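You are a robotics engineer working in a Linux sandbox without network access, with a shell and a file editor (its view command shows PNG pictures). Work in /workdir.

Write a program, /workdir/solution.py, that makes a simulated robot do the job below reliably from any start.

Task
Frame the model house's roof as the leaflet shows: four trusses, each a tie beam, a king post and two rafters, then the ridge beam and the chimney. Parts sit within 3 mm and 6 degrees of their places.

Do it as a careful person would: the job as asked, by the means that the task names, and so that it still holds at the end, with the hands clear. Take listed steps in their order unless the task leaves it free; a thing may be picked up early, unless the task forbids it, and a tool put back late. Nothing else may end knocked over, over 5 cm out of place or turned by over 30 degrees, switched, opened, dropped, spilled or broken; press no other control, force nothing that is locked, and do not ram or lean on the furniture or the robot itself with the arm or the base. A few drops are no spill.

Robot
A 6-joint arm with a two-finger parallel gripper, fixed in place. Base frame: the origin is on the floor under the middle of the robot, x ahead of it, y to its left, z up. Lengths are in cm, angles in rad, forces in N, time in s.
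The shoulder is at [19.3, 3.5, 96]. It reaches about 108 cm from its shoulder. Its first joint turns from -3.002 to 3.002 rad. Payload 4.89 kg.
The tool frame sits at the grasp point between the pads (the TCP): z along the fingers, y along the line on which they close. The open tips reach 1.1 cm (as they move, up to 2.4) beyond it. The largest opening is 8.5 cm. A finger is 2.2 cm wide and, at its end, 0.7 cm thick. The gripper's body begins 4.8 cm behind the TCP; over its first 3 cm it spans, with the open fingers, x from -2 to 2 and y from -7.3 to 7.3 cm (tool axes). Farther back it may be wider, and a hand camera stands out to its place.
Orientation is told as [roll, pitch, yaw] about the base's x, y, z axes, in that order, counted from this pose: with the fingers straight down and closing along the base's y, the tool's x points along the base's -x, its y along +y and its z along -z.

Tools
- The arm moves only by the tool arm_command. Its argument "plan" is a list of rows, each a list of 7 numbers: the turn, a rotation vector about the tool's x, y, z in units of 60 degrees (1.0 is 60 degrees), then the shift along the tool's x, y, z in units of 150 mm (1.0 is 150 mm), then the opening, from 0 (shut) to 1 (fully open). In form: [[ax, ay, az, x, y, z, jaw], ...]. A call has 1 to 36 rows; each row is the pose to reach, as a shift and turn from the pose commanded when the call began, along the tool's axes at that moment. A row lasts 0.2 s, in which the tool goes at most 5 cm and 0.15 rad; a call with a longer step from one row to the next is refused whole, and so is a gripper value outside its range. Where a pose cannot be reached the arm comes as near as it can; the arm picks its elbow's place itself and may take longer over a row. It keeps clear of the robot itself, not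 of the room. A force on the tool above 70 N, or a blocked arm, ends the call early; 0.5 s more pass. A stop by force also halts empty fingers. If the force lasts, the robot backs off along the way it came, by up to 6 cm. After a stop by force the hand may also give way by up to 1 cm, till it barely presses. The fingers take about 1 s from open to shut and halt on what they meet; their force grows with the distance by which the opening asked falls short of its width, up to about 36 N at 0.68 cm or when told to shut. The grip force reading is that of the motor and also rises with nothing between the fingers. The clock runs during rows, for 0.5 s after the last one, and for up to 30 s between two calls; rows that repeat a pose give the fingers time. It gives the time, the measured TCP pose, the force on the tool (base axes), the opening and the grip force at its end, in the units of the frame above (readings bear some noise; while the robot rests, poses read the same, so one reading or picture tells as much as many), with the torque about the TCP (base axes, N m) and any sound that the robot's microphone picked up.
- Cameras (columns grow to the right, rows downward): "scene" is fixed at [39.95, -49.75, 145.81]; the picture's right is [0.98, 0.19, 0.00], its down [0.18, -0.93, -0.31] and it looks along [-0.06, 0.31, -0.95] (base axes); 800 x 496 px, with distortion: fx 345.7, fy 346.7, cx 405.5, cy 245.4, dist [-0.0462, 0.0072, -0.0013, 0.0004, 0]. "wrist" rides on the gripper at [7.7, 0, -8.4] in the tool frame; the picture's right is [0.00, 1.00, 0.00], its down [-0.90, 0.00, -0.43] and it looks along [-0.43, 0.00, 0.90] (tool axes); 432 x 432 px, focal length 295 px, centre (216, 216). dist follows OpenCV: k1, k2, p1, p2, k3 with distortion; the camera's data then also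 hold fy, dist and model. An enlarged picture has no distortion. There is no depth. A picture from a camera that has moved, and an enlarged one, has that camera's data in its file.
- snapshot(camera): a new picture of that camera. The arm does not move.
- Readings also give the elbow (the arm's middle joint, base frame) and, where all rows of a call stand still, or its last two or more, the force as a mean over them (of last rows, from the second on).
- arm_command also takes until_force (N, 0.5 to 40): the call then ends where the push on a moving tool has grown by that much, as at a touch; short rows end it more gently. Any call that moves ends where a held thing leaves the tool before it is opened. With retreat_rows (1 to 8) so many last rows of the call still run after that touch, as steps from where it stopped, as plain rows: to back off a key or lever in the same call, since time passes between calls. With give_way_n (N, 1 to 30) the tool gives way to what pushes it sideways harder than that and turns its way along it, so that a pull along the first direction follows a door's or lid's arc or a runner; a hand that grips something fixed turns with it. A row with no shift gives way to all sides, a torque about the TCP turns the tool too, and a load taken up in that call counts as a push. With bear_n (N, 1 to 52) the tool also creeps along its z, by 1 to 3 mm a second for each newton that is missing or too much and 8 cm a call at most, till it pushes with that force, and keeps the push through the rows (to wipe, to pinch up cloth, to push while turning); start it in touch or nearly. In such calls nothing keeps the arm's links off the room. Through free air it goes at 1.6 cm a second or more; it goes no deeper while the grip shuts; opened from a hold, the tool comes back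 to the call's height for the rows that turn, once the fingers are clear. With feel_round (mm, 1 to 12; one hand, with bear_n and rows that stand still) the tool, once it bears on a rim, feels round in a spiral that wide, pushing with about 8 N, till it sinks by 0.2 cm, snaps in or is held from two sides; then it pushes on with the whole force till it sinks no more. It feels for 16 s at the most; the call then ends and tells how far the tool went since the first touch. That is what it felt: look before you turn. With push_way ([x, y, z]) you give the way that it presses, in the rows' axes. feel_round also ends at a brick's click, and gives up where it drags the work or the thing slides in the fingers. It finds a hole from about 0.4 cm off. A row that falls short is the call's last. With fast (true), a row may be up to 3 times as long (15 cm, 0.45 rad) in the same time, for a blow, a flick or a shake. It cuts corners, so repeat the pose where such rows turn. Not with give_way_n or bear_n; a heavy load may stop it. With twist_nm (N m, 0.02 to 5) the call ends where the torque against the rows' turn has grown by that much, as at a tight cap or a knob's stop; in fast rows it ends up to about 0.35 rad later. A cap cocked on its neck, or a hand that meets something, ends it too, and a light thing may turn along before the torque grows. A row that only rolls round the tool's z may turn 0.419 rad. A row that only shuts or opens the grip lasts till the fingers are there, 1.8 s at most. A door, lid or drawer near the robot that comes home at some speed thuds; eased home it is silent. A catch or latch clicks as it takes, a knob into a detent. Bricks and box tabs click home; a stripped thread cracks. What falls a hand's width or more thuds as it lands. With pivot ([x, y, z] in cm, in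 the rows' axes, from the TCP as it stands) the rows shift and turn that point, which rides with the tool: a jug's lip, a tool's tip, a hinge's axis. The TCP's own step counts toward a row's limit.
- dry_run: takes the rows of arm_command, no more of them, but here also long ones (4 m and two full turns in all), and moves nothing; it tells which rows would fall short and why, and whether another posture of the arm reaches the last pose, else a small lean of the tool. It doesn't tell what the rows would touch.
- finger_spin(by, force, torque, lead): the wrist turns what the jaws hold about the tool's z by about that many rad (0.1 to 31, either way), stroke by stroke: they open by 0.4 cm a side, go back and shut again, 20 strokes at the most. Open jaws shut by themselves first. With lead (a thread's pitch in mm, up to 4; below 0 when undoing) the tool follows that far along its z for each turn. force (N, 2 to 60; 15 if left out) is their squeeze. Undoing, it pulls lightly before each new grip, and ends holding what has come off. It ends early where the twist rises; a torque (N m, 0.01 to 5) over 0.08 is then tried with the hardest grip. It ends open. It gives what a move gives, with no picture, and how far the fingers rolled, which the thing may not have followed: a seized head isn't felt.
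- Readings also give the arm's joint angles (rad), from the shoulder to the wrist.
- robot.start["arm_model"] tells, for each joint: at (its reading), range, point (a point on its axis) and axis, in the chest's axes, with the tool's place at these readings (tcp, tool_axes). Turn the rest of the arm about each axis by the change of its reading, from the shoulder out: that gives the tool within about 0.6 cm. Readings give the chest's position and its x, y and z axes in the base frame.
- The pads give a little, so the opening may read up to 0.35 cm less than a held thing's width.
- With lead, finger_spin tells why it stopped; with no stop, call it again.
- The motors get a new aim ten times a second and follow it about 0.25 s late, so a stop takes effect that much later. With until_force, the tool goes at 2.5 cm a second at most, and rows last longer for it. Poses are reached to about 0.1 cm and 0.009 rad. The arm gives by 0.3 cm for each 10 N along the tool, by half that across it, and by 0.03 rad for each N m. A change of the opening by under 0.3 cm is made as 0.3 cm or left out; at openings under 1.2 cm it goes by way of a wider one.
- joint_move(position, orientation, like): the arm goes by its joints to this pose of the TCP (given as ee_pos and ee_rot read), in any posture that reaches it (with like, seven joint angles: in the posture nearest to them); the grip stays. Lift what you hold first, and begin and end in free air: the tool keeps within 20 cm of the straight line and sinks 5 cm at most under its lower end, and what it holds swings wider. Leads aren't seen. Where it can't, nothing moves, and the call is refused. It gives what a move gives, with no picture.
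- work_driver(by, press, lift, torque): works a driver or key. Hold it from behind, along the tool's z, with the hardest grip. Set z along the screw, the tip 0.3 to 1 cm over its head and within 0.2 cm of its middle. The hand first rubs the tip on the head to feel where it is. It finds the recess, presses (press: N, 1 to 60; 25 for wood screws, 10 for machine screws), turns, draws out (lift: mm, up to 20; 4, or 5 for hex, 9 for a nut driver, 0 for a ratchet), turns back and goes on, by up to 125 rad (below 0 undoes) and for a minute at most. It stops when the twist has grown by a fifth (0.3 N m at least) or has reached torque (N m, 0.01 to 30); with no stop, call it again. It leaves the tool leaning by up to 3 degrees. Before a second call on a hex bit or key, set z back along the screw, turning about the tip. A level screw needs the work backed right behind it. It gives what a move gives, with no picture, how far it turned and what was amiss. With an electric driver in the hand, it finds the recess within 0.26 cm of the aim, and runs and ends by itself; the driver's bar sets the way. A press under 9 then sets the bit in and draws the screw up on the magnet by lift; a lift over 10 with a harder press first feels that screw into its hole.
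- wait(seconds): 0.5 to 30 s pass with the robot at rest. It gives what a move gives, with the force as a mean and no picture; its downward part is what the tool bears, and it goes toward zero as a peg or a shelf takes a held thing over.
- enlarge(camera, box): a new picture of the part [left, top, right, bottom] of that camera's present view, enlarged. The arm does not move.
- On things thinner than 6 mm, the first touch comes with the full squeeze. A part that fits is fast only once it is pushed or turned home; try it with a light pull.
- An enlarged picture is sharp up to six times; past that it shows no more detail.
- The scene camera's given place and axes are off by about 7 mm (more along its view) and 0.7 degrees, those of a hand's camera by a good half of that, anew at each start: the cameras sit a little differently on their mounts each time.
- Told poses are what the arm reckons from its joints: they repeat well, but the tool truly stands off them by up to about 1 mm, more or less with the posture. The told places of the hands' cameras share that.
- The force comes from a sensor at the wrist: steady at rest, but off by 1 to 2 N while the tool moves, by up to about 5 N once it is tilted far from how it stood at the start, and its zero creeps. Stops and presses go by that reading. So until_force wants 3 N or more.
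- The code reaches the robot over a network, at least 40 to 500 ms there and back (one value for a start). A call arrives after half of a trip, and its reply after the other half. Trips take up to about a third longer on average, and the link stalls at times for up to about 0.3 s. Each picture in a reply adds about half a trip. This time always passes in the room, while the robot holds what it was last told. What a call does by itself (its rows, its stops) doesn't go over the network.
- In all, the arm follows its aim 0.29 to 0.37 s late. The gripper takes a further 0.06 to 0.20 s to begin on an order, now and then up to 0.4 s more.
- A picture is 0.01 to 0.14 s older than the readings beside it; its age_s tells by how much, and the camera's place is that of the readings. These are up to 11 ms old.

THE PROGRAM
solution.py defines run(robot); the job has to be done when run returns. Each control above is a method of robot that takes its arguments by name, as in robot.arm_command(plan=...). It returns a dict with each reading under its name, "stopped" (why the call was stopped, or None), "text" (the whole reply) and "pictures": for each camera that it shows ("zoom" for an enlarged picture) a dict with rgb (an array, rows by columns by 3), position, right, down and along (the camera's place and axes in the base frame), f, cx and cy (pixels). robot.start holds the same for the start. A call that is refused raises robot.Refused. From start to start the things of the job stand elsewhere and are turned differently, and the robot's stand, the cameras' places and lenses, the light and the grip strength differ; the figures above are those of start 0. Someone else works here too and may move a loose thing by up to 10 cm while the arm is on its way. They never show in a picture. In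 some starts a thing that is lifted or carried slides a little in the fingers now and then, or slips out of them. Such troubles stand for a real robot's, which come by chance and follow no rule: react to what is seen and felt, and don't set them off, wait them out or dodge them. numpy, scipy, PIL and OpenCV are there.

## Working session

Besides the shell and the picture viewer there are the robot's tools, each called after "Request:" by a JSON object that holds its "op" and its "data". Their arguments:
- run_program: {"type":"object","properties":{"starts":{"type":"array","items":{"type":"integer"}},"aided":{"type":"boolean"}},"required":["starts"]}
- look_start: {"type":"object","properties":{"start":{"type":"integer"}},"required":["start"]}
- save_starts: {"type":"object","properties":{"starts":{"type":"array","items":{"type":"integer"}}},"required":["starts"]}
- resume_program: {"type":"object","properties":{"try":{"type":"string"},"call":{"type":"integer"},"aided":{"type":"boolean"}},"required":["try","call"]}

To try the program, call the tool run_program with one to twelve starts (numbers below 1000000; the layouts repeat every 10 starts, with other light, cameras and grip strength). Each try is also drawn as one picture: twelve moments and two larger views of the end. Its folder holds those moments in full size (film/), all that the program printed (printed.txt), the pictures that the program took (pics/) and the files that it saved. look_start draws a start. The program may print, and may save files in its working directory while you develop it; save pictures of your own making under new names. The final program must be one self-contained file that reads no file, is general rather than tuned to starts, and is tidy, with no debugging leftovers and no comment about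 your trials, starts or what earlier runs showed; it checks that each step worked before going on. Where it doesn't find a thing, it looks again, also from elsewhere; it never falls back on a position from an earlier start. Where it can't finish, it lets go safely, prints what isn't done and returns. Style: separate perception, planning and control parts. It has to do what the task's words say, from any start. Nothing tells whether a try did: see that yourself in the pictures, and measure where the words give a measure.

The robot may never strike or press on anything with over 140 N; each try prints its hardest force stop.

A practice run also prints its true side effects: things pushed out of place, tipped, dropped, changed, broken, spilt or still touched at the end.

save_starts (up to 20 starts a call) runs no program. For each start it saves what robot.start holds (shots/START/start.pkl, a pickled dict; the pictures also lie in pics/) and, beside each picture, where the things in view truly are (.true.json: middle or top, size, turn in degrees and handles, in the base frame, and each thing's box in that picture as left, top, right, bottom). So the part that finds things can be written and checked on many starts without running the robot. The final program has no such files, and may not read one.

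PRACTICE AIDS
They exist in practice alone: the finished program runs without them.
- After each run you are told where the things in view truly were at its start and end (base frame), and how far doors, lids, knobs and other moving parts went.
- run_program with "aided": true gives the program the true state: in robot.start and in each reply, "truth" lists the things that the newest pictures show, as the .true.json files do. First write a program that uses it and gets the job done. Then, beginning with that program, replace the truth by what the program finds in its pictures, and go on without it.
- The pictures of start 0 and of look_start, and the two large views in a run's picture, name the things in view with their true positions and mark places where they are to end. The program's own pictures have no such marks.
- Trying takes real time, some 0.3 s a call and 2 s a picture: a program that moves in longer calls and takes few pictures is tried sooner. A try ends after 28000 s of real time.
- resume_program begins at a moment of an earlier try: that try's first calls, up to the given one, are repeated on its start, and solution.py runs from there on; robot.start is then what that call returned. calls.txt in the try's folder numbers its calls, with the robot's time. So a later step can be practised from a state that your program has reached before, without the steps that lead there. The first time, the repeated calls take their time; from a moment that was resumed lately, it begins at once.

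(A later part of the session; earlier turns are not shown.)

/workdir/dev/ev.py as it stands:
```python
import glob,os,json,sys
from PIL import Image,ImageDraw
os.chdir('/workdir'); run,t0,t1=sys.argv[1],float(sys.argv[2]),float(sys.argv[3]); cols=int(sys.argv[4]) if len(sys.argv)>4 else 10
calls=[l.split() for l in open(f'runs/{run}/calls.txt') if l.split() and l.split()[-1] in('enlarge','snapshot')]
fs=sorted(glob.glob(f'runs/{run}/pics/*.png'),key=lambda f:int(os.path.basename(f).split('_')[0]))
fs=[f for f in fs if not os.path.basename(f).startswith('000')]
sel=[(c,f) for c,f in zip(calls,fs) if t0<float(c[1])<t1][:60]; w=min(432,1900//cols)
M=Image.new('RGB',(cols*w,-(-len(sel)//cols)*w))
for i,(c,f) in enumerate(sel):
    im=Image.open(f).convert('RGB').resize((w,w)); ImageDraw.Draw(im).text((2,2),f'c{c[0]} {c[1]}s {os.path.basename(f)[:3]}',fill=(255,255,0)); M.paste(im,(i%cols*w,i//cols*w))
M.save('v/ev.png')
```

View /workdir/v/cmp.png

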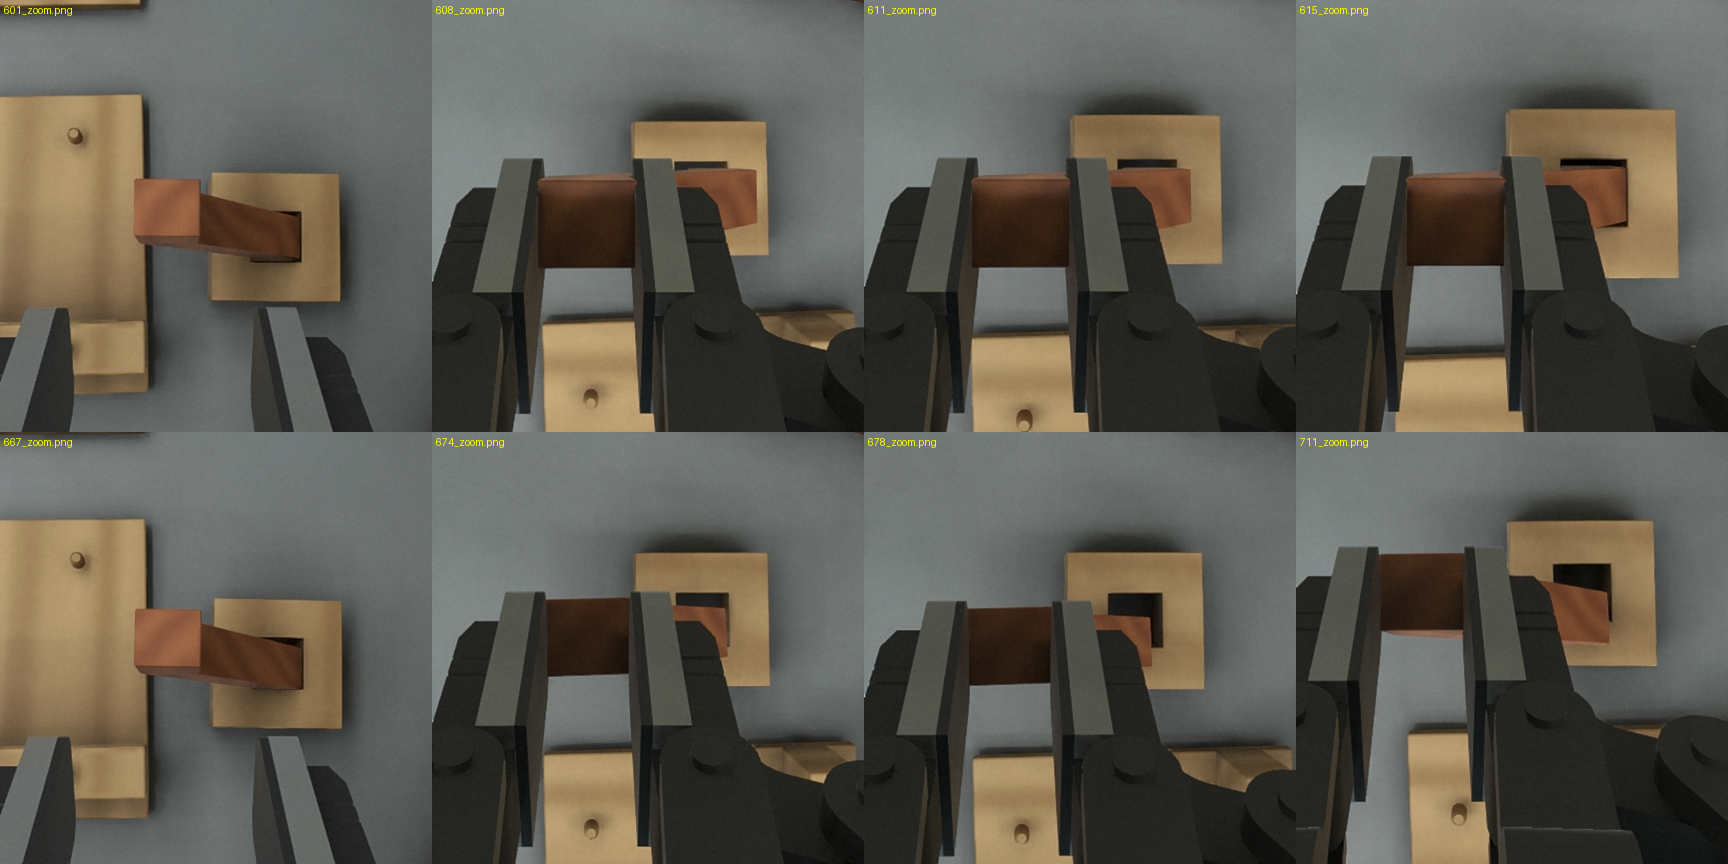

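View /workdir/v/ev106a.png

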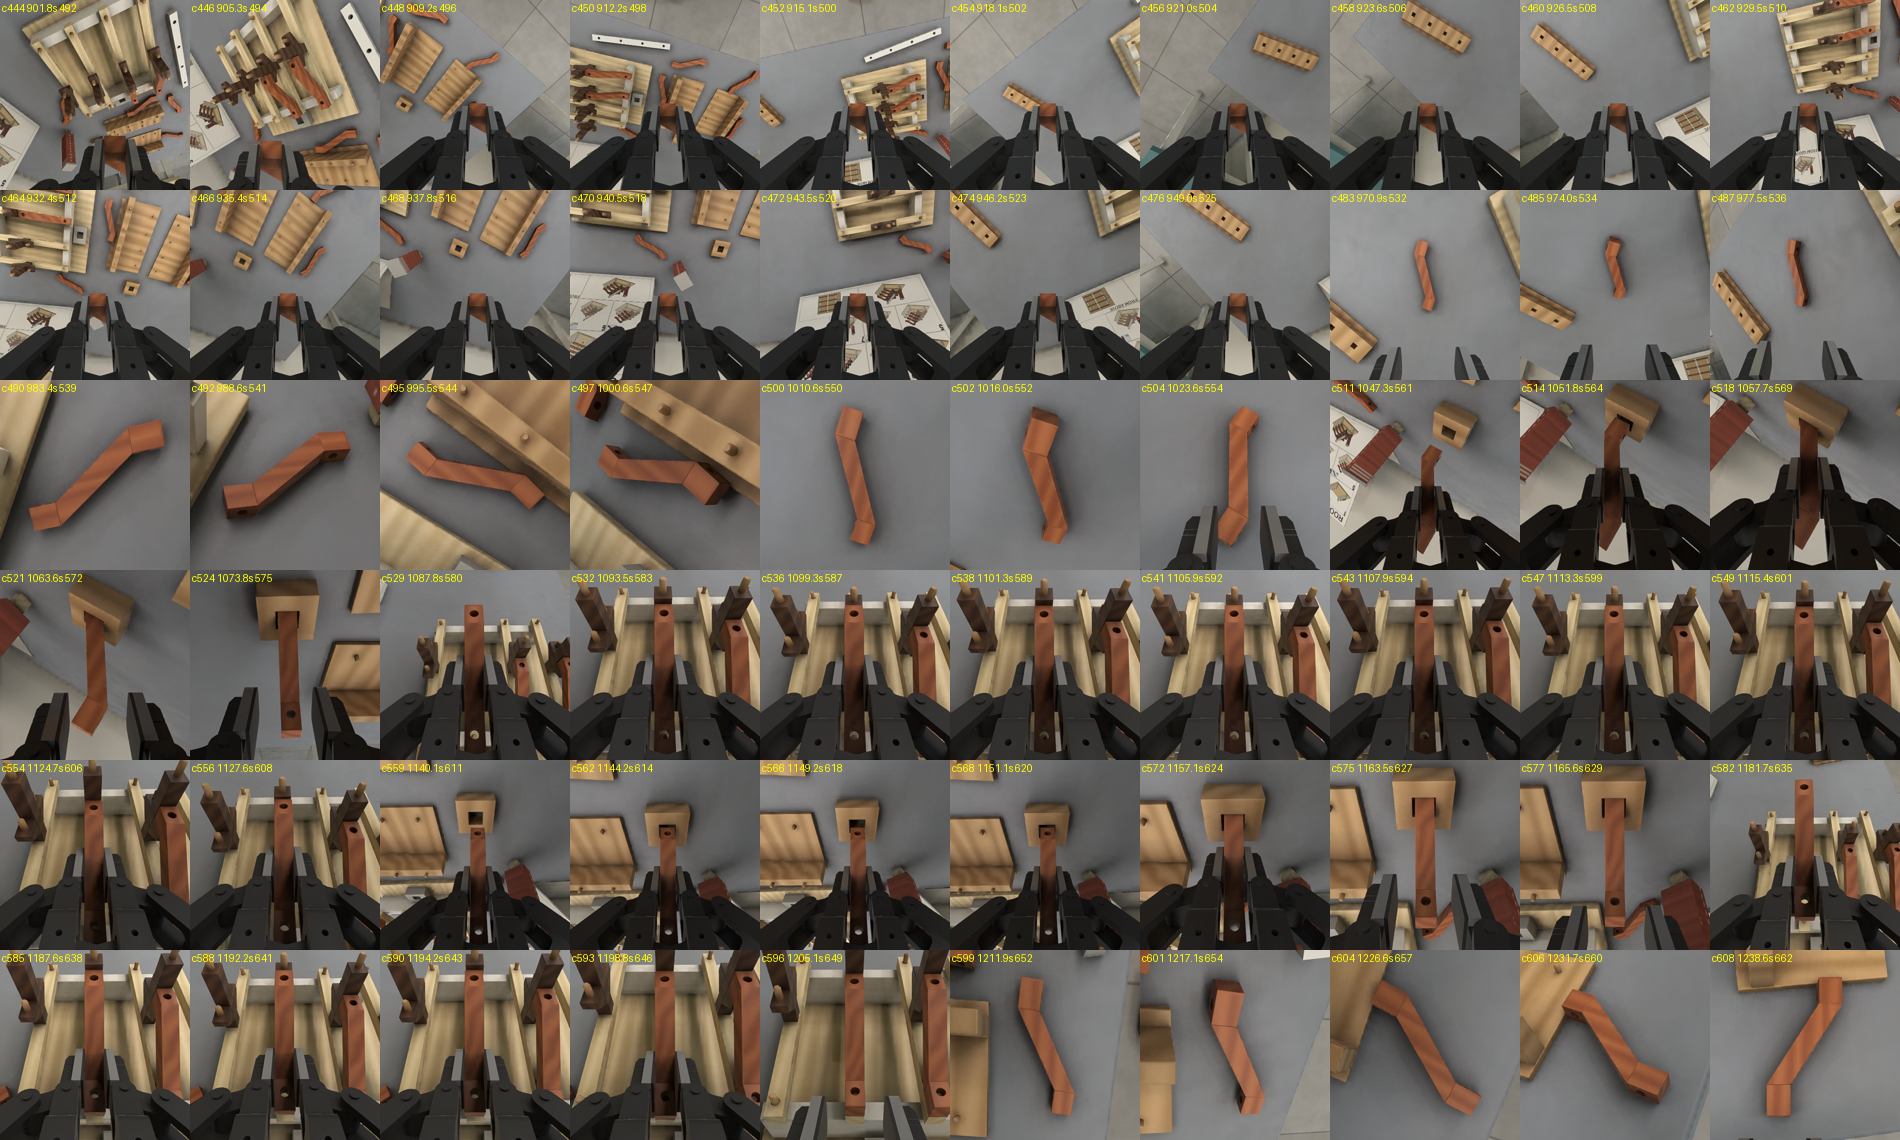

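```bash
cd /workdir && cat src/50_plan.py
```

```text
# ======================================================================================================
# Planning: grasps, and routes by which a part gets to its place
# ======================================================================================================

HOVER, LIFT = 6.5, 3.0
HOP_COST, RETURN_COST = 2.0, 3.0
PLAYS = (1.6, 0.8)
ARRIVING, LEAVING = range(2)
BAR = unit((FOOT_KNEE - HEAD_KNEE, 0, -RAFTER_RISE))
BAR_MIDDLE, BAR_DEPTH = np.array([(FOOT_KNEE + HEAD_KNEE) / 2, 0, 0]), RAFTER_BLOCK * np.cos(RAFTER_SLOPE)
BLOCK_MIDDLES = [(s * (RAFTER_END - 1), 0, -s * (RAFTER_TOP - RAFTER_BLOCK / 2)) for s in (1, -1)]
# Where the pads can take a part: (point, closing direction, width).
GRIPS = {"tie": [((x, 0, 0), axis, 1.4) for x in (-7.5, -4.5, -1.7, 1.7, 4.5, 7.5) for axis in (Y, Z)],
         "ridge": [((x, 0, 0), axis, width) for x in (-6, -2, 2, 6) for axis, width in ((Y, 1.5), (Z, RIDGE_HEIGHT))],
         "post": [((0, 0, 7.6), X, 1.48), ((0, 0, 7.6), Y, 1.4), ((0, 0, 4.5), Y, 1.4)],
         "chimney": [((0, 0, z), axis, width) for z in (6, 8, 10) for axis, width in ((X, 2.76), (Y, 3.56))]
         + [((0, 0, 12.2), X, 3.2), ((0, 0, 12.2), Y, 4.0)],
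         "rafter": [(BAR_MIDDLE + along * BAR, axis, width) for along in (-1.6, 0, 1.6)
                    for axis, width in ((Y, 1.4), (np.cross(BAR, Y), BAR_DEPTH))]
         + [(middle, axis, width) for middle in BLOCK_MIDDLES for axis, width in ((Y, 1.4), (Z, RAFTER_BLOCK))]}


def alike(A, B):
    distance, angle = apart(A, B)
    return distance < 1.5 and angle < 0.3


class Grasp:
    """The tool's pose in a part's frame, the width between the pads, and what speaks against it."""

    def __init__(self, T, width, cost=0.0):
        self.T, self.width, self.cost = T, width, cost
        self.hull = apply(T, hand_hull(round(width + PLAYS[1], 2)))


@functools.lru_cache(None)
def grasps_of(kind):
    """All grasps that have enough of a part between the pads and leave the rest of it clear of the hand."""
    shape, found = SHAPES[kind], []
    pad = np.array([(x, 0, -z) for x in np.arange(-1, 1.1, 0.2) for z in np.arange(0.1, 3.8, 0.2)])
    for (point, closing, width), side in itertools.product(GRIPS[kind], (1, -1)):
        across = frame(side * closing, unit(np.cross(closing, Y if abs(closing[1]) < 0.5 else X)), point)
        width = round(width, 2)
        for angle, depth in itertools.product(np.arange(0, 360, 15), (2.0, 1.2, 0.5, 0.2, -0.05, -0.4, -0.9)):
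            tips = across @ turn(Y, angle * DEG) @ shift(0, 0, depth)
            touching = [shape.depth(apply(tips, pad + s * (width / 2 - 0.03) * Y)) < 0 for s in (1, -1)]
            held = pad[np.all(touching, axis=0)]
            area, T = 0.04 * len(held), tips @ shift(0, 0, -fingertip(width))
            if area < 1.05:
                continue
            points = apply(inv(T), shape.surface)
            between = (np.abs(points[:, 0]) < 1.1) & (points[:, 2] < fingertip(width))
            too_wide = np.abs(points[between, 1]).max() > width / 2 + 0.04
            if too_wide or hand_distance(points, round(width + 0.3, 2), 1) < 0 or any(
                    hand_distance(points + back * Z, round(width + PLAYS[1], 2), 1) < 0 for back in (1.5, 3, 4.5)):
                continue
            lever = np.linalg.norm(apply(tips, held.mean(0)) - shape.centre)
            unseen = (points[:, 0] - 7.7 - 0.15 * (points[:, 2] + 8.4)).max() > 0
            end_on, deep = max(0, points[:, 2].max() - 9), max(0, -held[:, 2].mean() - 1.5)
            found.append(Grasp(T, width, 1.6 / min(area, 4.5) + 0.1 * lever + 0.3 * unseen + 0.2 * end_on + 0.3 * deep))
    return found


class Station:
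    """A pose in which a part can be set down, in its support's frame.

    The part sits in the support by the depth. Once let go, it shifts by the sag, in its own frame.
    """

    def __init__(self, local, support=None, depth=0.0, cost=0.0, place=None, sag=np.eye(4)):
        self.local, self.support, self.depth, self.cost, self.place, self.sag = local, support, depth, cost, place, sag

    @property
    def T(self):
        return self.local if self.support is None else self.support.T @ self.local

    @property
    def settled(self):
        return Station(self.T @ self.sag, depth=self.depth)

    @property
    def berth(self):
        return self.support.T[:3, :3] @ self.place.berth if self.place else np.zeros(3)


class Hop:
    """One carry: the grasp, the openings for taking and for leaving the part, and where it goes."""

    def __init__(self, grasp, to_take, to_leave, station):
        self.grasp, self.to_take, self.to_leave, self.station = grasp, to_take, to_leave, station


class Planner:
    """Chooses viewpoints, grasps and resting places from what the scene holds."""

    def __init__(self, kinematics, lens, scene):
        self.kinematics, self.lens, self.scene = kinematics, lens, scene
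        self.failed = []

    def space(self, *without):
        bodies = [body for body in self.scene.bodies + self.scene.lost if body not in without]
        return Space(self.kinematics, bodies, self.scene.table)

    def among_loose_parts(self, without):
        bodies = [body for body in self.scene.loose_parts() if body is not without]
        return Space(self.kinematics, bodies, self.scene.table)

    def way(self, A, B, gap):
        """Legs that lead the hand and its load from A to B; None if there are none."""
        space = self.space()
        space.kinematics = self.kinematics.setting_out(A)
        return space.way(A, B, gap, self.scene.load)

    def overhead(self, bearing, outward, sideways, height):
        """A pose with the fingers down and the camera looking away from the robot."""
        position = apply(shift(*self.kinematics.base[:2], 0) @ turn(Z, bearing), (outward, sideways, height))
        return shift(position) @ turn(Z, self.kinematics.bearing(position)) @ DOWN

    def survey(self, start, gap, stagger):
        """Poses over the table around the house, row by row from the corner that is nearest to the start."""
        house, space, rows = self.scene.house.middle, self.space(), []
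        bearing, reach = self.kinematics.bearing(house), np.linalg.norm((house - self.kinematics.base)[:2])
        side = 1 if self.kinematics.bearing(start[:3, 3]) < bearing else -1
        for row, outward in enumerate(reach + np.array((-20, -2, 16)) + 9 * stagger):
            for sideways in (np.arange(-48, 49, 24) + 16 * stagger * (-1) ** row) * side * (-1) ** row:
                poses = (self.overhead(bearing, share * outward, share * sideways, self.scene.table + 32)
                         for share in (1.0, 0.94, 0.88, 0.82, 1.15))
                rows += itertools.islice((T for T in poses if space.room(T, gap, self.scene.load) > 2.5), 1)
        return rows

    def has_failed(self, tools):
        """For each of some tool poses, how often one much like it has led to a setback."""
        closing, pointing, position = (tools[:, :3, column] for column in (1, 2, 3))
        return sum(((np.linalg.norm(position - T[:3, 3], axis=1) < 2.0) & (np.abs(closing @ T[:3, 1]) > 0.9)
                    & (pointing @ T[:3, 2] > 0.9) for T in self.failed), np.zeros(len(tools)))

    def viewpoints(self, points, count, distance, start, gap, subject=None, taken=()):
        """Tool poses that show some points from different sides, in the upper half of the picture."""
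        middle, space, points = (points.min(0) + points.max(0)) / 2, self.space(), scattered(points, 16)
        blockers = [body for body in self.scene.bodies if subject is None or subject not in (body, body.bearer)]
        sight = self.lens.seat[:3, :3] @ unit((0, -0.27, 1))
        bearing, options = self.kinematics.bearing(middle), []
        for tilt, around in [(0, 0), *itertools.product((20, 38), range(0, 360, 45))]:
            way = apply(turn(Z, bearing + around * DEG) @ turn(Y, tilt * DEG), Z)
            hidden = [body.shape.hides(body.T, middle + 40 * way, points) for body in blockers]
            shown = 1 - np.any(hidden or [0], axis=0).mean()
            for yaw in (0, -70, 70):
                level = turn(Z, bearing + yaw * DEG) @ DOWN
                axis = np.cross(level[:3, :3] @ sight, -way)
                turned = turn(unit(axis), np.arcsin(np.linalg.norm(axis))) @ level
                for farther in (1.0, 1.25, 1.5):
                    T = shift(middle + farther * distance * way - apply(turned, self.lens.seat[:3, 3])) @ turned
                    if space.room(T, gap, self.scene.load) > 2.5 and not self.has_failed(T[None])[0]:
                        options.append((T, way, (0.1 + shown) / farther ** 0.5))
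                        break
        chosen, ways = [], [unit(view.T[:3, 3] - middle) for view in taken]

        def worth(option):
            T, way, shown = option
            novelty = min([np.linalg.norm(way - other) for other in ways] + [0.8]) if ways else way[2] - 0.2
            return shown ** 2 * novelty - 0.06 * apart(T, ([start] + chosen)[-1])[1]

        while options and len(chosen) < count:
            T, way, _ = max(options, key=worth)
            chosen, ways = chosen + [T], ways + [way]
        return chosen

    def sockets(self, kind, space):
        """The ways in which a part can be stood in an empty square socket."""
        floors = [(holder, shift(0, 0, HOLDER_TOP - SOCKET_DEPTH), 0.0) for holder in self.scene.of_kind("holder")]
        floors.append((self.scene.house, shift(SOCKET_X, 0, SOCKET_TOP - SOCKET_DEPTH), 3.0))
        for (support, floor, cost), quarter, end in itertools.product(floors, range(4), range(len(STANDING[kind]))):
            standing, lean = STANDING[kind][end], LEANS.get((kind, support.kind), (0, 0))[end]
            station = Station(floor @ turn(Z, quarter * np.pi / 2) @ standing, support, SOCKET_DEPTH, cost,
                              sag=inv(standing) @ turn(Y, lean) @ standing)
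            rim = (support.T @ floor)[2, 3] + SOCKET_DEPTH
            if all(space.load_room(SHAPES[kind], shift(0, 0, rise) @ station.T, rim + 0.2) > 0.6 for rise in (0, 2, 4)):
                yield station

    def inland(self, points):
        """How far points lie within the stretch of the table that is known to be there."""
        return -(points[..., :2] @ self.scene.ground.equations[:, :2].T + self.scene.ground.equations[:, 2]).max(-1)

    def free_spots(self, space, count=3):
        """Points on the table, well within reach, that are farthest from all things."""
        low, high = self.scene.ground.min_bound, self.scene.ground.max_bound
        grid = np.array(list(itertools.product(np.arange(low[0], high[0], 1.5), np.arange(low[1], high[1], 1.5))))
        strain = np.maximum(np.abs(np.linalg.norm(grid - self.kinematics.base[:2], axis=1) - 65) - 15, 0)
        room = np.minimum(cKDTree(space.coarse[:, :2]).query(grid)[0], self.inland(grid) + 2) - 0.2 * strain
        for _ in range(count):
            spot = grid[room.argmax()]
            room[np.linalg.norm(grid - spot, axis=1) < 10] = -np.inf
            yield spot

    def lying_places(self, kind, space):
        """The ways in which a part can be laid on the free table; one that fits no socket may stand on end."""
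        shape, faces = SHAPES[kind], resting_faces(kind, 0.2 if STANDING[kind] else 0.05)
        for spot, face, eighth in itertools.product(self.free_spots(space), faces, range(8)):
            face_down = inv(frame(np.cross(face[:3], (1, 2, 3)), -face[:3]))
            turned = turn(Z, eighth * np.pi / 4) @ face_down @ shift(-shape.centre)
            height = -apply(turned, shape.corners)[:, 2].min()
            T = shift(*spot, self.scene.table + height) @ turned
            if space.load_room(shape, T, self.scene.table) > 1.5:
                yield Station(T, cost=max(1.0, 0.4 * height))

    def estimates(self, stations, grasps):
        """For each station and grasp, what speaks against the two as far as can be told without looking at the room."""
        size, found = max(len(grasp.hull) for grasp in grasps), []
        holds = np.array([grasp.T for grasp in grasps])
        hulls = np.array([np.resize(grasp.hull, (size, 3)) for grasp in grasps])
        for station in stations:
            tools, lowest = station.T @ holds, (hulls @ station.T[2, :3]).min(1) + station.T[2, 3]
            lean = np.arccos(np.clip(-tools[:, 2, 2], -1, 1))
            camera_below = np.maximum(-tools[:, 2, 0], 0)
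            if station.support:
                camera_below = 2 * camera_below + 60 * np.maximum(camera_below - 0.86, 0)
            found.append(np.where((lean < 80 * DEG) & (lowest > self.scene.table + 0.16),
                                  0.8 * lean ** 2 + 0.8 * camera_below + 4 * self.has_failed(tools), np.inf))
        return found

    def rate(self, space, station, grasp):
        """What the lack of room costs at a station, and the opening with which the hand comes or goes."""
        T, best = station.T @ grasp.T, (np.inf, None)
        if space.hand_room(T, round(grasp.width + PLAYS[1], 2)) < 0.04:
            return best
        lifted = [shift(0, 0, rise) @ T for rise in (0.0, 1.0, 2.2, station.depth + LIFT)]
        carrying = space.least_room(lifted, grasp.width)
        for play in PLAYS if carrying > (0.3 if station.place else 0.1) else ():
            gap = round(grasp.width + play, 2)
            room = min(carrying, play / 2, space.least_room(
                [shift(0, 0, 0.3) @ T] + [T @ shift(0, 0, -back) for back in (1.2, 2.6, 4.5)], gap))
            if room > 0.05 and space.hand_room(T @ shift(0, 0, -HOVER), gap) > 0.7:
                best = min(best, (0.4 / (room + 0.1), gap))
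            if room >= 0.5:
                break
        return best

    def route(self, part, places, held=None, by_table=False, without=()):
        """The cheapest hops that take a part to one of the places, or onto the table if there are none; and their cost.

        The part rests in the scene, or it is held by the given grasp. The room at a station is only looked
        into once a route would lead through it.
        """
        space, loose = self.space(part, *without), self.among_loose_parts(part)
        goals = [Station(T, self.scene.house, place.depth, 0.0, place) for place in places for T in place.poses]
        goals = [goal for goal in goals
                 if min(loose.load_room(part.shape, shift(0, 0, rise) @ goal.T) for rise in (0, 2, 4)) > 0.1]
        sockets = [socket for socket in self.sockets(part.kind, space) if held or not alike(socket.T, part.T)]
        lying = list(self.lying_places(part.kind, space)) if by_table or not places else []
        stations = [Station(part.T), *goals, *sockets, *lying]
        sides = stations, [station.settled for station in stations]
        grasps = grasps_of(part.kind) + [held] * (held is not None)
        plain = np.array([self.estimates(side, grasps) for side in sides])
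        cost, opening = plain + 0.55, np.full(plain.shape, np.nan)
        cost[ARRIVING, 0] = np.inf
        if held:
            cost[LEAVING, 0], cost[LEAVING, 0, -1], opening[LEAVING, 0] = np.inf, 0.0, 0.0
            cost[LEAVING, 1:, -1] = np.inf
        fees = np.array([grasp.cost for grasp in grasps]) + HOP_COST
        tolls = np.array([station.cost + RETURN_COST * sum(alike(station.T, T) for T in part.stays)
                          for station in stations])
        is_goal = np.array([station in (goals if places else lying) for station in stations])
        for _ in range(1500):
            value = np.where(is_goal, 0.0, np.inf)
            for _ in range(4):
                arriving = cost[ARRIVING] + value[:, None]
                leaving = cost[LEAVING] + arriving.min(0) + fees
                value = np.where(is_goal, 0.0, leaving.min(1) + tolls)
            if not np.isfinite(value[0]):
                break
            here, hops, rated = 0, [], True
            while not is_goal[here] and rated:
                ranked = [g for g in np.argsort(leaving[here])[:8] if np.isfinite(leaving[here, g])]
                g, there = ranked[0], arriving[:, ranked[0]].argmin()
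                hops.append(Hop(grasps[g], opening[LEAVING, here, g], opening[ARRIVING, there, g], stations[there]))
                rated = not np.isnan(hops[-1].to_take + hops[-1].to_leave)
                for k in () if rated else ranked:
                    for side, s in ((LEAVING, here), (ARRIVING, arriving[:, k].argmin())):
                        if np.isnan(opening[side, s, k]) and np.isfinite(cost[LEAVING, here, k]):
                            lack, gap = self.rate(space, sides[side][s], grasps[k])
                            cost[side, s, k], opening[side, s, k] = plain[side, s, k] + lack, gap or 0.0
                here = there
            if rated:
                return hops, value[0]
        return None, np.inf

    def queue(self, kind, latest):
        """The loose parts of a kind with what speaks against taking each, in the order in which to try them.

        What lies on top goes first, and then what lies nearest to the house.
        """
        house, found = self.scene.house, []
        for part in [part for part in self.scene.loose_parts() if part.kind == kind]:
            others = self.among_loose_parts(part)
            covered = any(others.load_room(part.shape, shift(0, 0, rise) @ part.T) < -0.25 for rise in (0.8, 1.8, 3.0))
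            distance = np.linalg.norm((part.middle - house.middle)[:2]) - 30 * (part.middle[2] - self.scene.table > 1.0)
            found.append((10 * covered - 5 * (part is latest), distance, part))
        return [(part, toll) for toll, _, part in sorted(found, key=lambda entry: entry[:2])]

    def in_the_way(self, part):
        """The built parts that have to come off to free one that fell among them, the topmost first."""
        built = self.scene.built

        def covers(body):
            space = Space(self.kinematics, [body], self.scene.table)
            return any(space.load_room(part.shape, shift(0, 0, rise) @ part.T, self.scene.table) < -0.25
                       for rise in range(1, 15))

        places = [place for step in STEPS for place in sorted(step, key=lambda place: -np.linalg.norm(
            apply(self.scene.house.T, place.T[:3, 3]) - part.middle)) if place in built]
        covering = [place for place in places if covers(built[place])]
        for frees in (lambda off: self.route(part, (), without=off)[0], lambda off: self.drag(part, off)):
            if not covering and frees(()):
                return []
            off = list(places)
            if frees(list(built.values())):
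                for place in places:
                    rest = [other for other in off if other is not place]
                    may_stay = place not in covering and not any(below in off for _, below in place.joints)
                    if may_stay and frees([built[other] for other in rest]):
                        off = rest
                return [built[place] for place in reversed(off) if not self.scene.bears(place)]
        return []

    def lookout(self, station, gap):
        """From where to look at a station first: so high that the load clears its support even if that has moved."""
        load, space = self.scene.load, self.space()
        T = station.T @ inv(load.T)
        near = shift(station.berth + (station.depth + LIFT) * Z) @ T
        if station.support is None:
            return near
        top = max(body.corners[:, 2].max() for body in self.scene.bodies if station.support in (body, body.bearer))
        lowest = apply(near, np.vstack([hand_hull(gap), load.corners]))[:, 2].min()
        high = self.kinematics.raised(near, max(0.0, top + 1 - lowest))
        return high if high is not None and space.room(high, gap, load) > 0.3 else near

    def over_free_table(self, gap):
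        """A tool pose that holds the load as low-lying as can be, a little above a free stretch of the table."""
        load, space, options = self.scene.load, self.space(), []
        for spot, yaw, lean in itertools.product(self.free_spots(space), range(0, 360, 45), range(-60, 61, 15)):
            turned = turn(Z, yaw * DEG) @ DOWN @ turn(Y, lean * DEG)
            middle = apply(turned, load.middle)
            height = middle[2] - apply(turned, np.vstack([hand_hull(gap), load.corners]))[:, 2].min()
            T = shift((*spot, self.scene.table + height + 5) - middle) @ turned
            room = space.room(shift(0, 0, -3) @ T, gap, load)
            options.append((height + 0.01 * abs(lean) + 5 * max(0, 1.5 - room) + 4 * self.has_failed(T[None])[0], T))
        return min(options, key=lambda option: option[0])[1]

    def slides(self, part, space):
        """Shifts by which a part could be drawn over what it lies on, those first after which most grasps reach it."""
        least, found = min(space.load_room(part.shape, part.T, self.scene.table), 0.2) - 0.2, []
        inland, grasps = min(self.inland(part.middle), 0) - 0.5, grasps_of(part.kind)[::3]
        for way in rings(0, 0, [(1, 0)], 12):
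            for length in range(1, 13):
                station = Station(shift(length * way) @ part.T)
                blocked = space.load_room(part.shape, station.T, self.scene.table) < least
                if blocked or self.inland(part.middle + length * way) < inland:
                    break
                if length % 3 == 0:
                    likely = np.flatnonzero(np.isfinite(self.estimates([station], grasps)[0]))
                    reaching = sum(np.isfinite(self.rate(space, station, grasps[k])[0]) for k in likely)
                    found.append((np.sqrt(reaching) - 0.05 * length, length * way))
        return [travel for _, travel in sorted(found, key=lambda pair: -pair[0])]

    def drag(self, part, without=()):
        """For a part that no grasp reaches: a pose with the shut fingertips on it, and the shift that frees it."""
        space, back, touches = self.space(part, *without), inv(part.T), []
        for point in np.unique([point for point, _, _ in GRIPS[part.kind]], axis=0):
            eye = apply(part.T, point) + 30 * Z
            top = eye - Z * min(part.shape.meet(k, apply(back, eye), -back[:3, 2])
                                for k in range(part.shape.block_count))
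            for yaw, lean in itertools.product(range(0, 360, 30), (0, 15, -15, 30, -30, 45)):
                tips = shift(top) @ turn(Z, yaw * DEG) @ DOWN @ turn(Y, lean * DEG)
                T = tips @ shift(1.1 * np.sign(lean), 0, -fingertip(0))
                cost = np.linalg.norm(top - part.middle) + 0.03 * abs(lean) + 4 * self.has_failed(T[None])[0]
                touches.append((cost, T))
        touches = [T for _, T in sorted(touches, key=lambda touch: touch[0])
                   if space.least_room([shift(0, 0, rise) @ T for rise in (0, 2, 5)], 0.0) > 0.3]
        for travel, T in itertools.product(self.slides(part, space) if touches else (), touches):
            if space.least_room(straight(T, shift(travel) @ T, 1.5), 0.0) > 0.3:
                return T, travel
        return None
```

```bash
cd /workdir && sed -n 95,214p src/40_motion.py; cat runs/042_start109/pics/674_zoom.json
```

```text
    def bearing(self, point):
        return np.arctan2(point[1] - self.base[1], point[0] - self.base[0])

    def outward(self, point):
        return unit((np.asarray(point) - self.base) * (1, 1, 0))


@functools.lru_cache(None)
def hand_solids(gap):
    """The hand's boxes as (inverse pose, half sizes, corners with their margin)."""
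    return [(inv(B), half, apply(B, box(*np.outer(half + margin, (-1, 1)).ravel())))
            for (B, half), margin in zip(hand_boxes(gap), HAND_MARGINS)]


@functools.lru_cache(None)
def hand_hull(gap):
    corners = np.vstack([corners * (1, side, 1) for _, _, corners in hand_solids(gap) for side in (1, -1)])
    return corners[ConvexHull(corners).vertices]


def hand_distance(points, gap, room=3.0):
    """How far the nearest of some points, given in the tool frame, is from the hand, if that is less than the room."""
    points = np.column_stack([points[:, 0], np.abs(points[:, 1]), points[:, 2]])
    for (back, half, corners), margin in zip(hand_solids(gap), HAND_MARGINS):
        close = points[(points[:, 2] < corners[:, 2].max() + room) & (points[:, 2] > corners[:, 2].min() - room)]
        if len(close) and room >= 0:
            outside = np.abs(apply(back, close)) - half
            distance = np.linalg.norm(np.maximum(outside, 0), axis=1) + np.minimum(outside.max(1), 0)
            room = min(room, distance.min() - margin)
    return room


class Space:
    """The things on the table as a cloud of points, to tell how much room the robot and its load have."""

    def __init__(self, kinematics, bodies, table):
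        self.kinematics, self.table = kinematics, table
        self.wall = next((inv(body.T)[0] - (0, 0, 0, LEAFLET_DEPTH + 1)
                          for body in bodies if body.kind == "leaflet"), None)
        self.cloud = np.vstack([apply(body.T, body.shape.surface) for body in bodies] or [np.zeros((1, 3))])
        self.coarse = self.cloud[::7]
        self.tree = cKDTree(self.cloud)

    def near(self, point, radius):
        return self.cloud[self.tree.query_ball_point(point, radius, return_sorted=False)]

    def hand_room(self, T, gap):
        """The least room around hand and arm at a tool pose, up to 3 cm; below zero where they cannot be."""
        q = self.kinematics.joints(T)
        if q is None:
            return -9.0
        corners, joints = apply(T, hand_hull(gap)), self.kinematics.skeleton(q)[1]
        room = min(3.0, corners[:, 2].min() - self.table, joints[:, 2].min() - LINK_RADIUS - self.table,
                   np.hypot(*(np.vstack([joints[3:], corners]) - self.kinematics.base).T[:2]).min() - 16)
        if self.wall is not None:
            normal, offset = self.wall[:3], self.wall[3]
            room = min(room, -(corners @ normal).max() - offset, -(joints @ normal).max() - offset - LINK_RADIUS)
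        if room >= 0:
            room = hand_distance(apply(inv(T), self.near(apply(T, (1, 0, -6)), 14)), gap, room)
        tall = self.coarse[self.coarse[:, 2] > joints[:, 2].min() - LINK_RADIUS - room]
        for a, b in zip(joints[:-1], joints[1:]) if len(tall) and room >= 0 else ():
            share = np.clip((tall - a) @ (b - a) / ((b - a) @ (b - a)), 0, 1)
            room = min(room, np.linalg.norm(tall - a - np.outer(share, b - a), axis=1).min() - LINK_RADIUS)
        return room

    def least_room(self, poses, gap):
        room = 3.0
        for T in poses:
            room = min(room, self.hand_room(T, gap)) if room >= 0 else room
        return room

    def load_room(self, shape, T, above=-np.inf):
        """The least room around a part at a pose, up to 3 cm, towards all that reaches above a height."""
        room = min(3.0, apply(T, shape.corners)[:, 2].min() - self.table) if above < self.table else 3.0
        points = self.near(apply(T, shape.centre), shape.radius + 3)
        points = points[points[:, 2] > above]
        return min(room, shape.depth(apply(inv(T), points)).min()) if len(points) else room

    def room(self, T, gap, load=None):
        """As hand_room, with a load: a body whose pose is given in the tool frame."""
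        room = self.hand_room(T, gap)
        return room if load is None or room < 0 else min(room, self.load_room(load.shape, T @ load.T))

    def swing(self, A, B):
        """Poses along which the joints turn evenly from A to B."""
        a, b = self.kinematics.joints(A), self.kinematics.joints(B)
        if a is None or b is None:
            return straight(A, B)
        count = int(np.ceil(max(np.abs(b - a).max() / 0.12, np.abs(b - a)[:3].max() / 0.025, 1)))
        between = (self.kinematics.elbow_clear(a + (b - a) * k / count) for k in range(1, count))
        return [self.kinematics.skeleton(q)[0] for q in between] + [B]

    def way(self, A, B, gap, load=None):
        """Legs that lead from A to B, as low as leaves them room; None if there are none."""
        ends = [max(self.room(T, gap, load), -0.3) for T in (A, B)]

        def clear(poses, need):
            return all(self.room(T, gap, load) >= need for T in poses)

        distance, angle = np.linalg.norm((A - B)[:2, 3]), apart(A, B)[1]
        if distance < 6 and angle < 0.3 and clear(straight(A, B)[:-1], min(*ends, 1.5) - 0.3):
            return [straight(A, B)]
        lowest = self.table + (17 if distance > 15 else 8)
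        for height in np.arange(max(min(A[2, 3], B[2, 3]), lowest), self.table + 46, 2.5):
            up, over = (T if T[2, 3] > height - 0.5 else self.kinematics.raised(T, height - T[2, 3]) for T in (A, B))
            if up is None or over is None:
                continue
            across = self.swing(up, over)
            if (clear([up, *across], 2.0) and (up is A or clear(straight(A, up), min(ends[0], 0.3) - 0.3))
                    and (over is B or clear(straight(over, B), min(ends[1], 0.3) - 0.3))):
                return [straight(A, up)] * (up is not A) + [across] + [straight(over, B)] * (over is not B)
        return None


def straight(A, B, spacing=1.0, turning=0.1):
    distance, angle = apart(A, B)
    count = int(np.ceil(max(distance / spacing, angle / turning, 1)))
    return [blend(A, B, k / count) for k in range(1, count + 1)]

{"position": [38.56, 91.63, 100.18], "right": [0.7007, -0.7134, -0.0028], "down": [-0.7112, -0.6984, -0.0802], "along": [0.0553, 0.0582, -0.9968], "f": 736.9, "cx": 172.0, "cy": 94.5, "age_s": 0.024}
```

```bash
cd /workdir && sed -n 648,660p runs/042_start109/calls.txt; python3 dev/ev.py 042_start100 440 800 10
```

```text
648 1600.0 s arm_command
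649 1601.3 s arm_command
650 1601.5 s enlarge
651 1604.0 s arm_command
652 1604.2 s enlarge
653 1606.5 s arm_command
654 1609.1 s arm_command
655 1614.1 s arm_command
656 1614.3 s enlarge
657 1617.0 s arm_command
658 1617.2 s enlarge
659 1620.3 s arm_command
660 1620.5 s enlarge
```

View /workdir/v/ev.png

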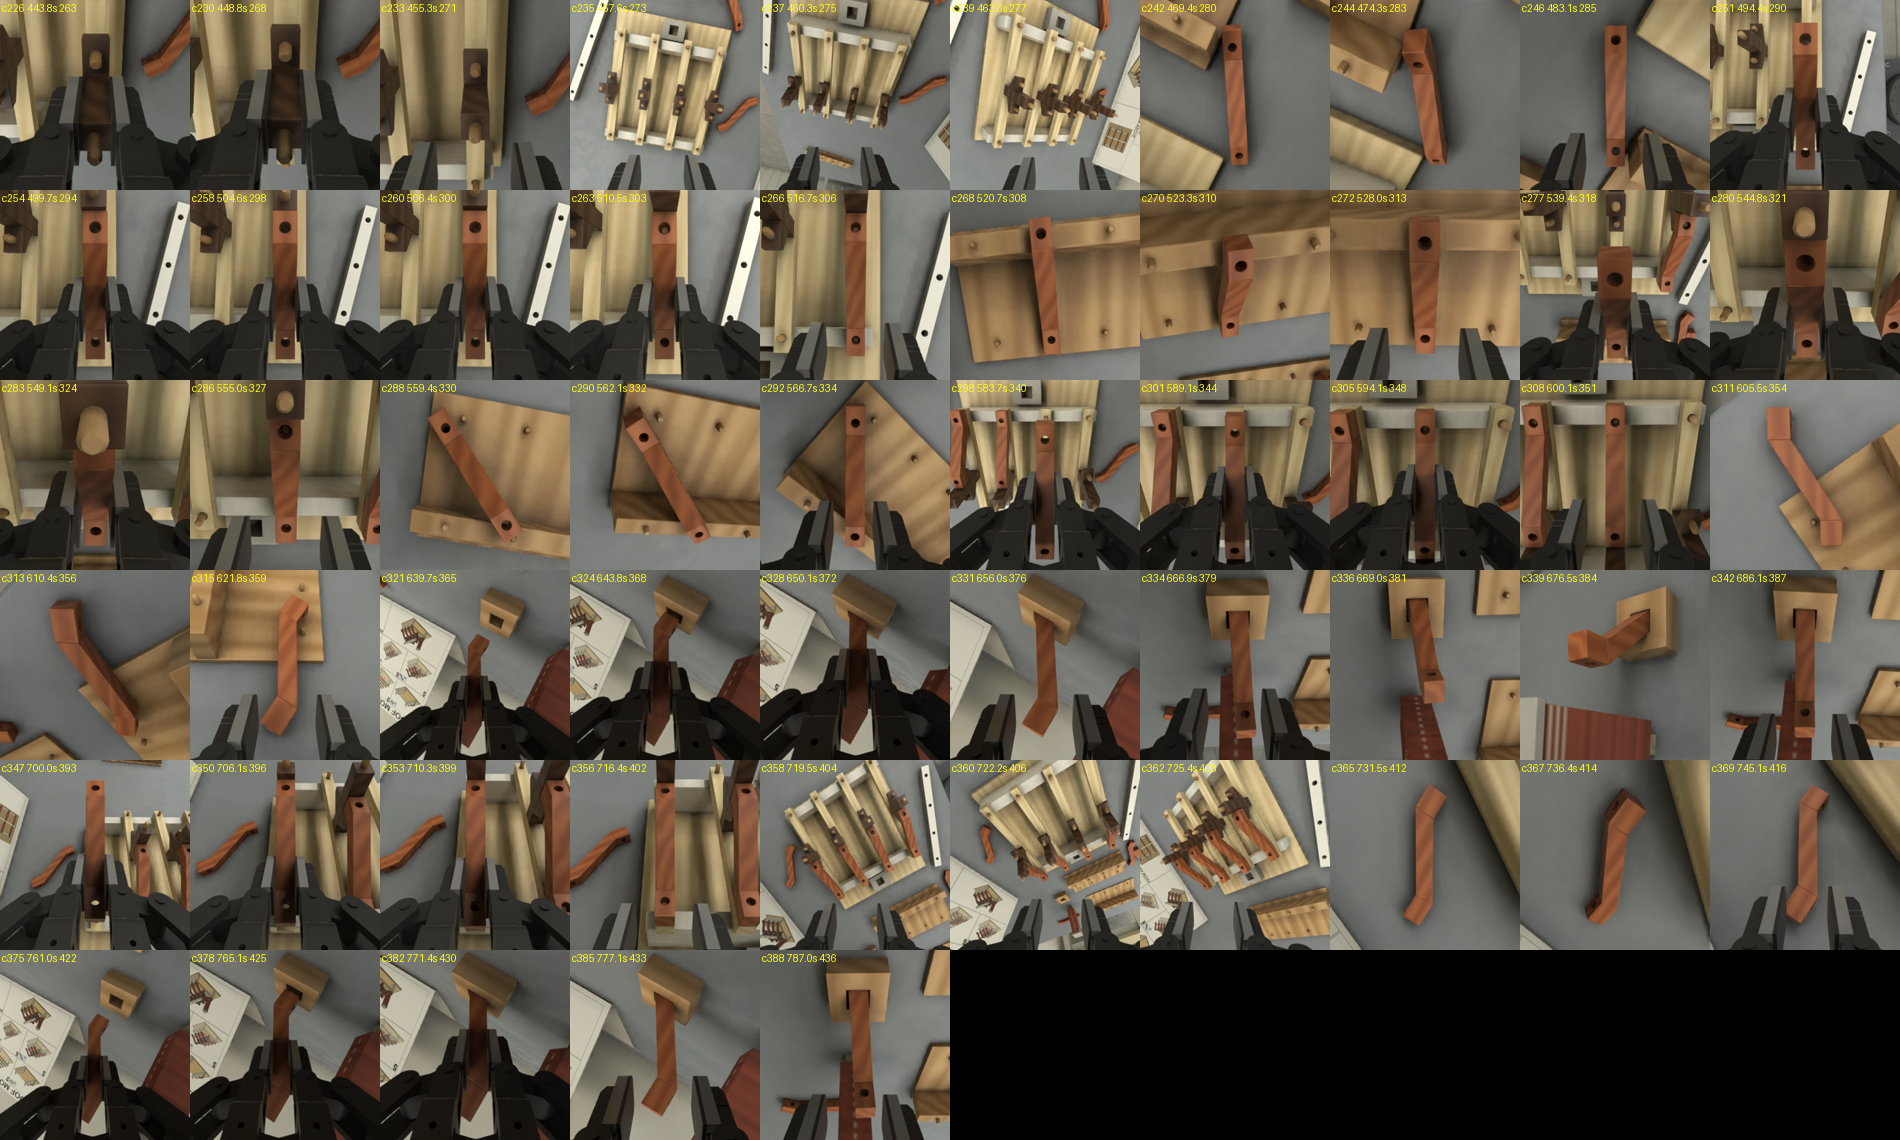

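```bash
cd /workdir && python3 dev/ev.py 042_start100 785 1200 12
```

```text
(no output)
```

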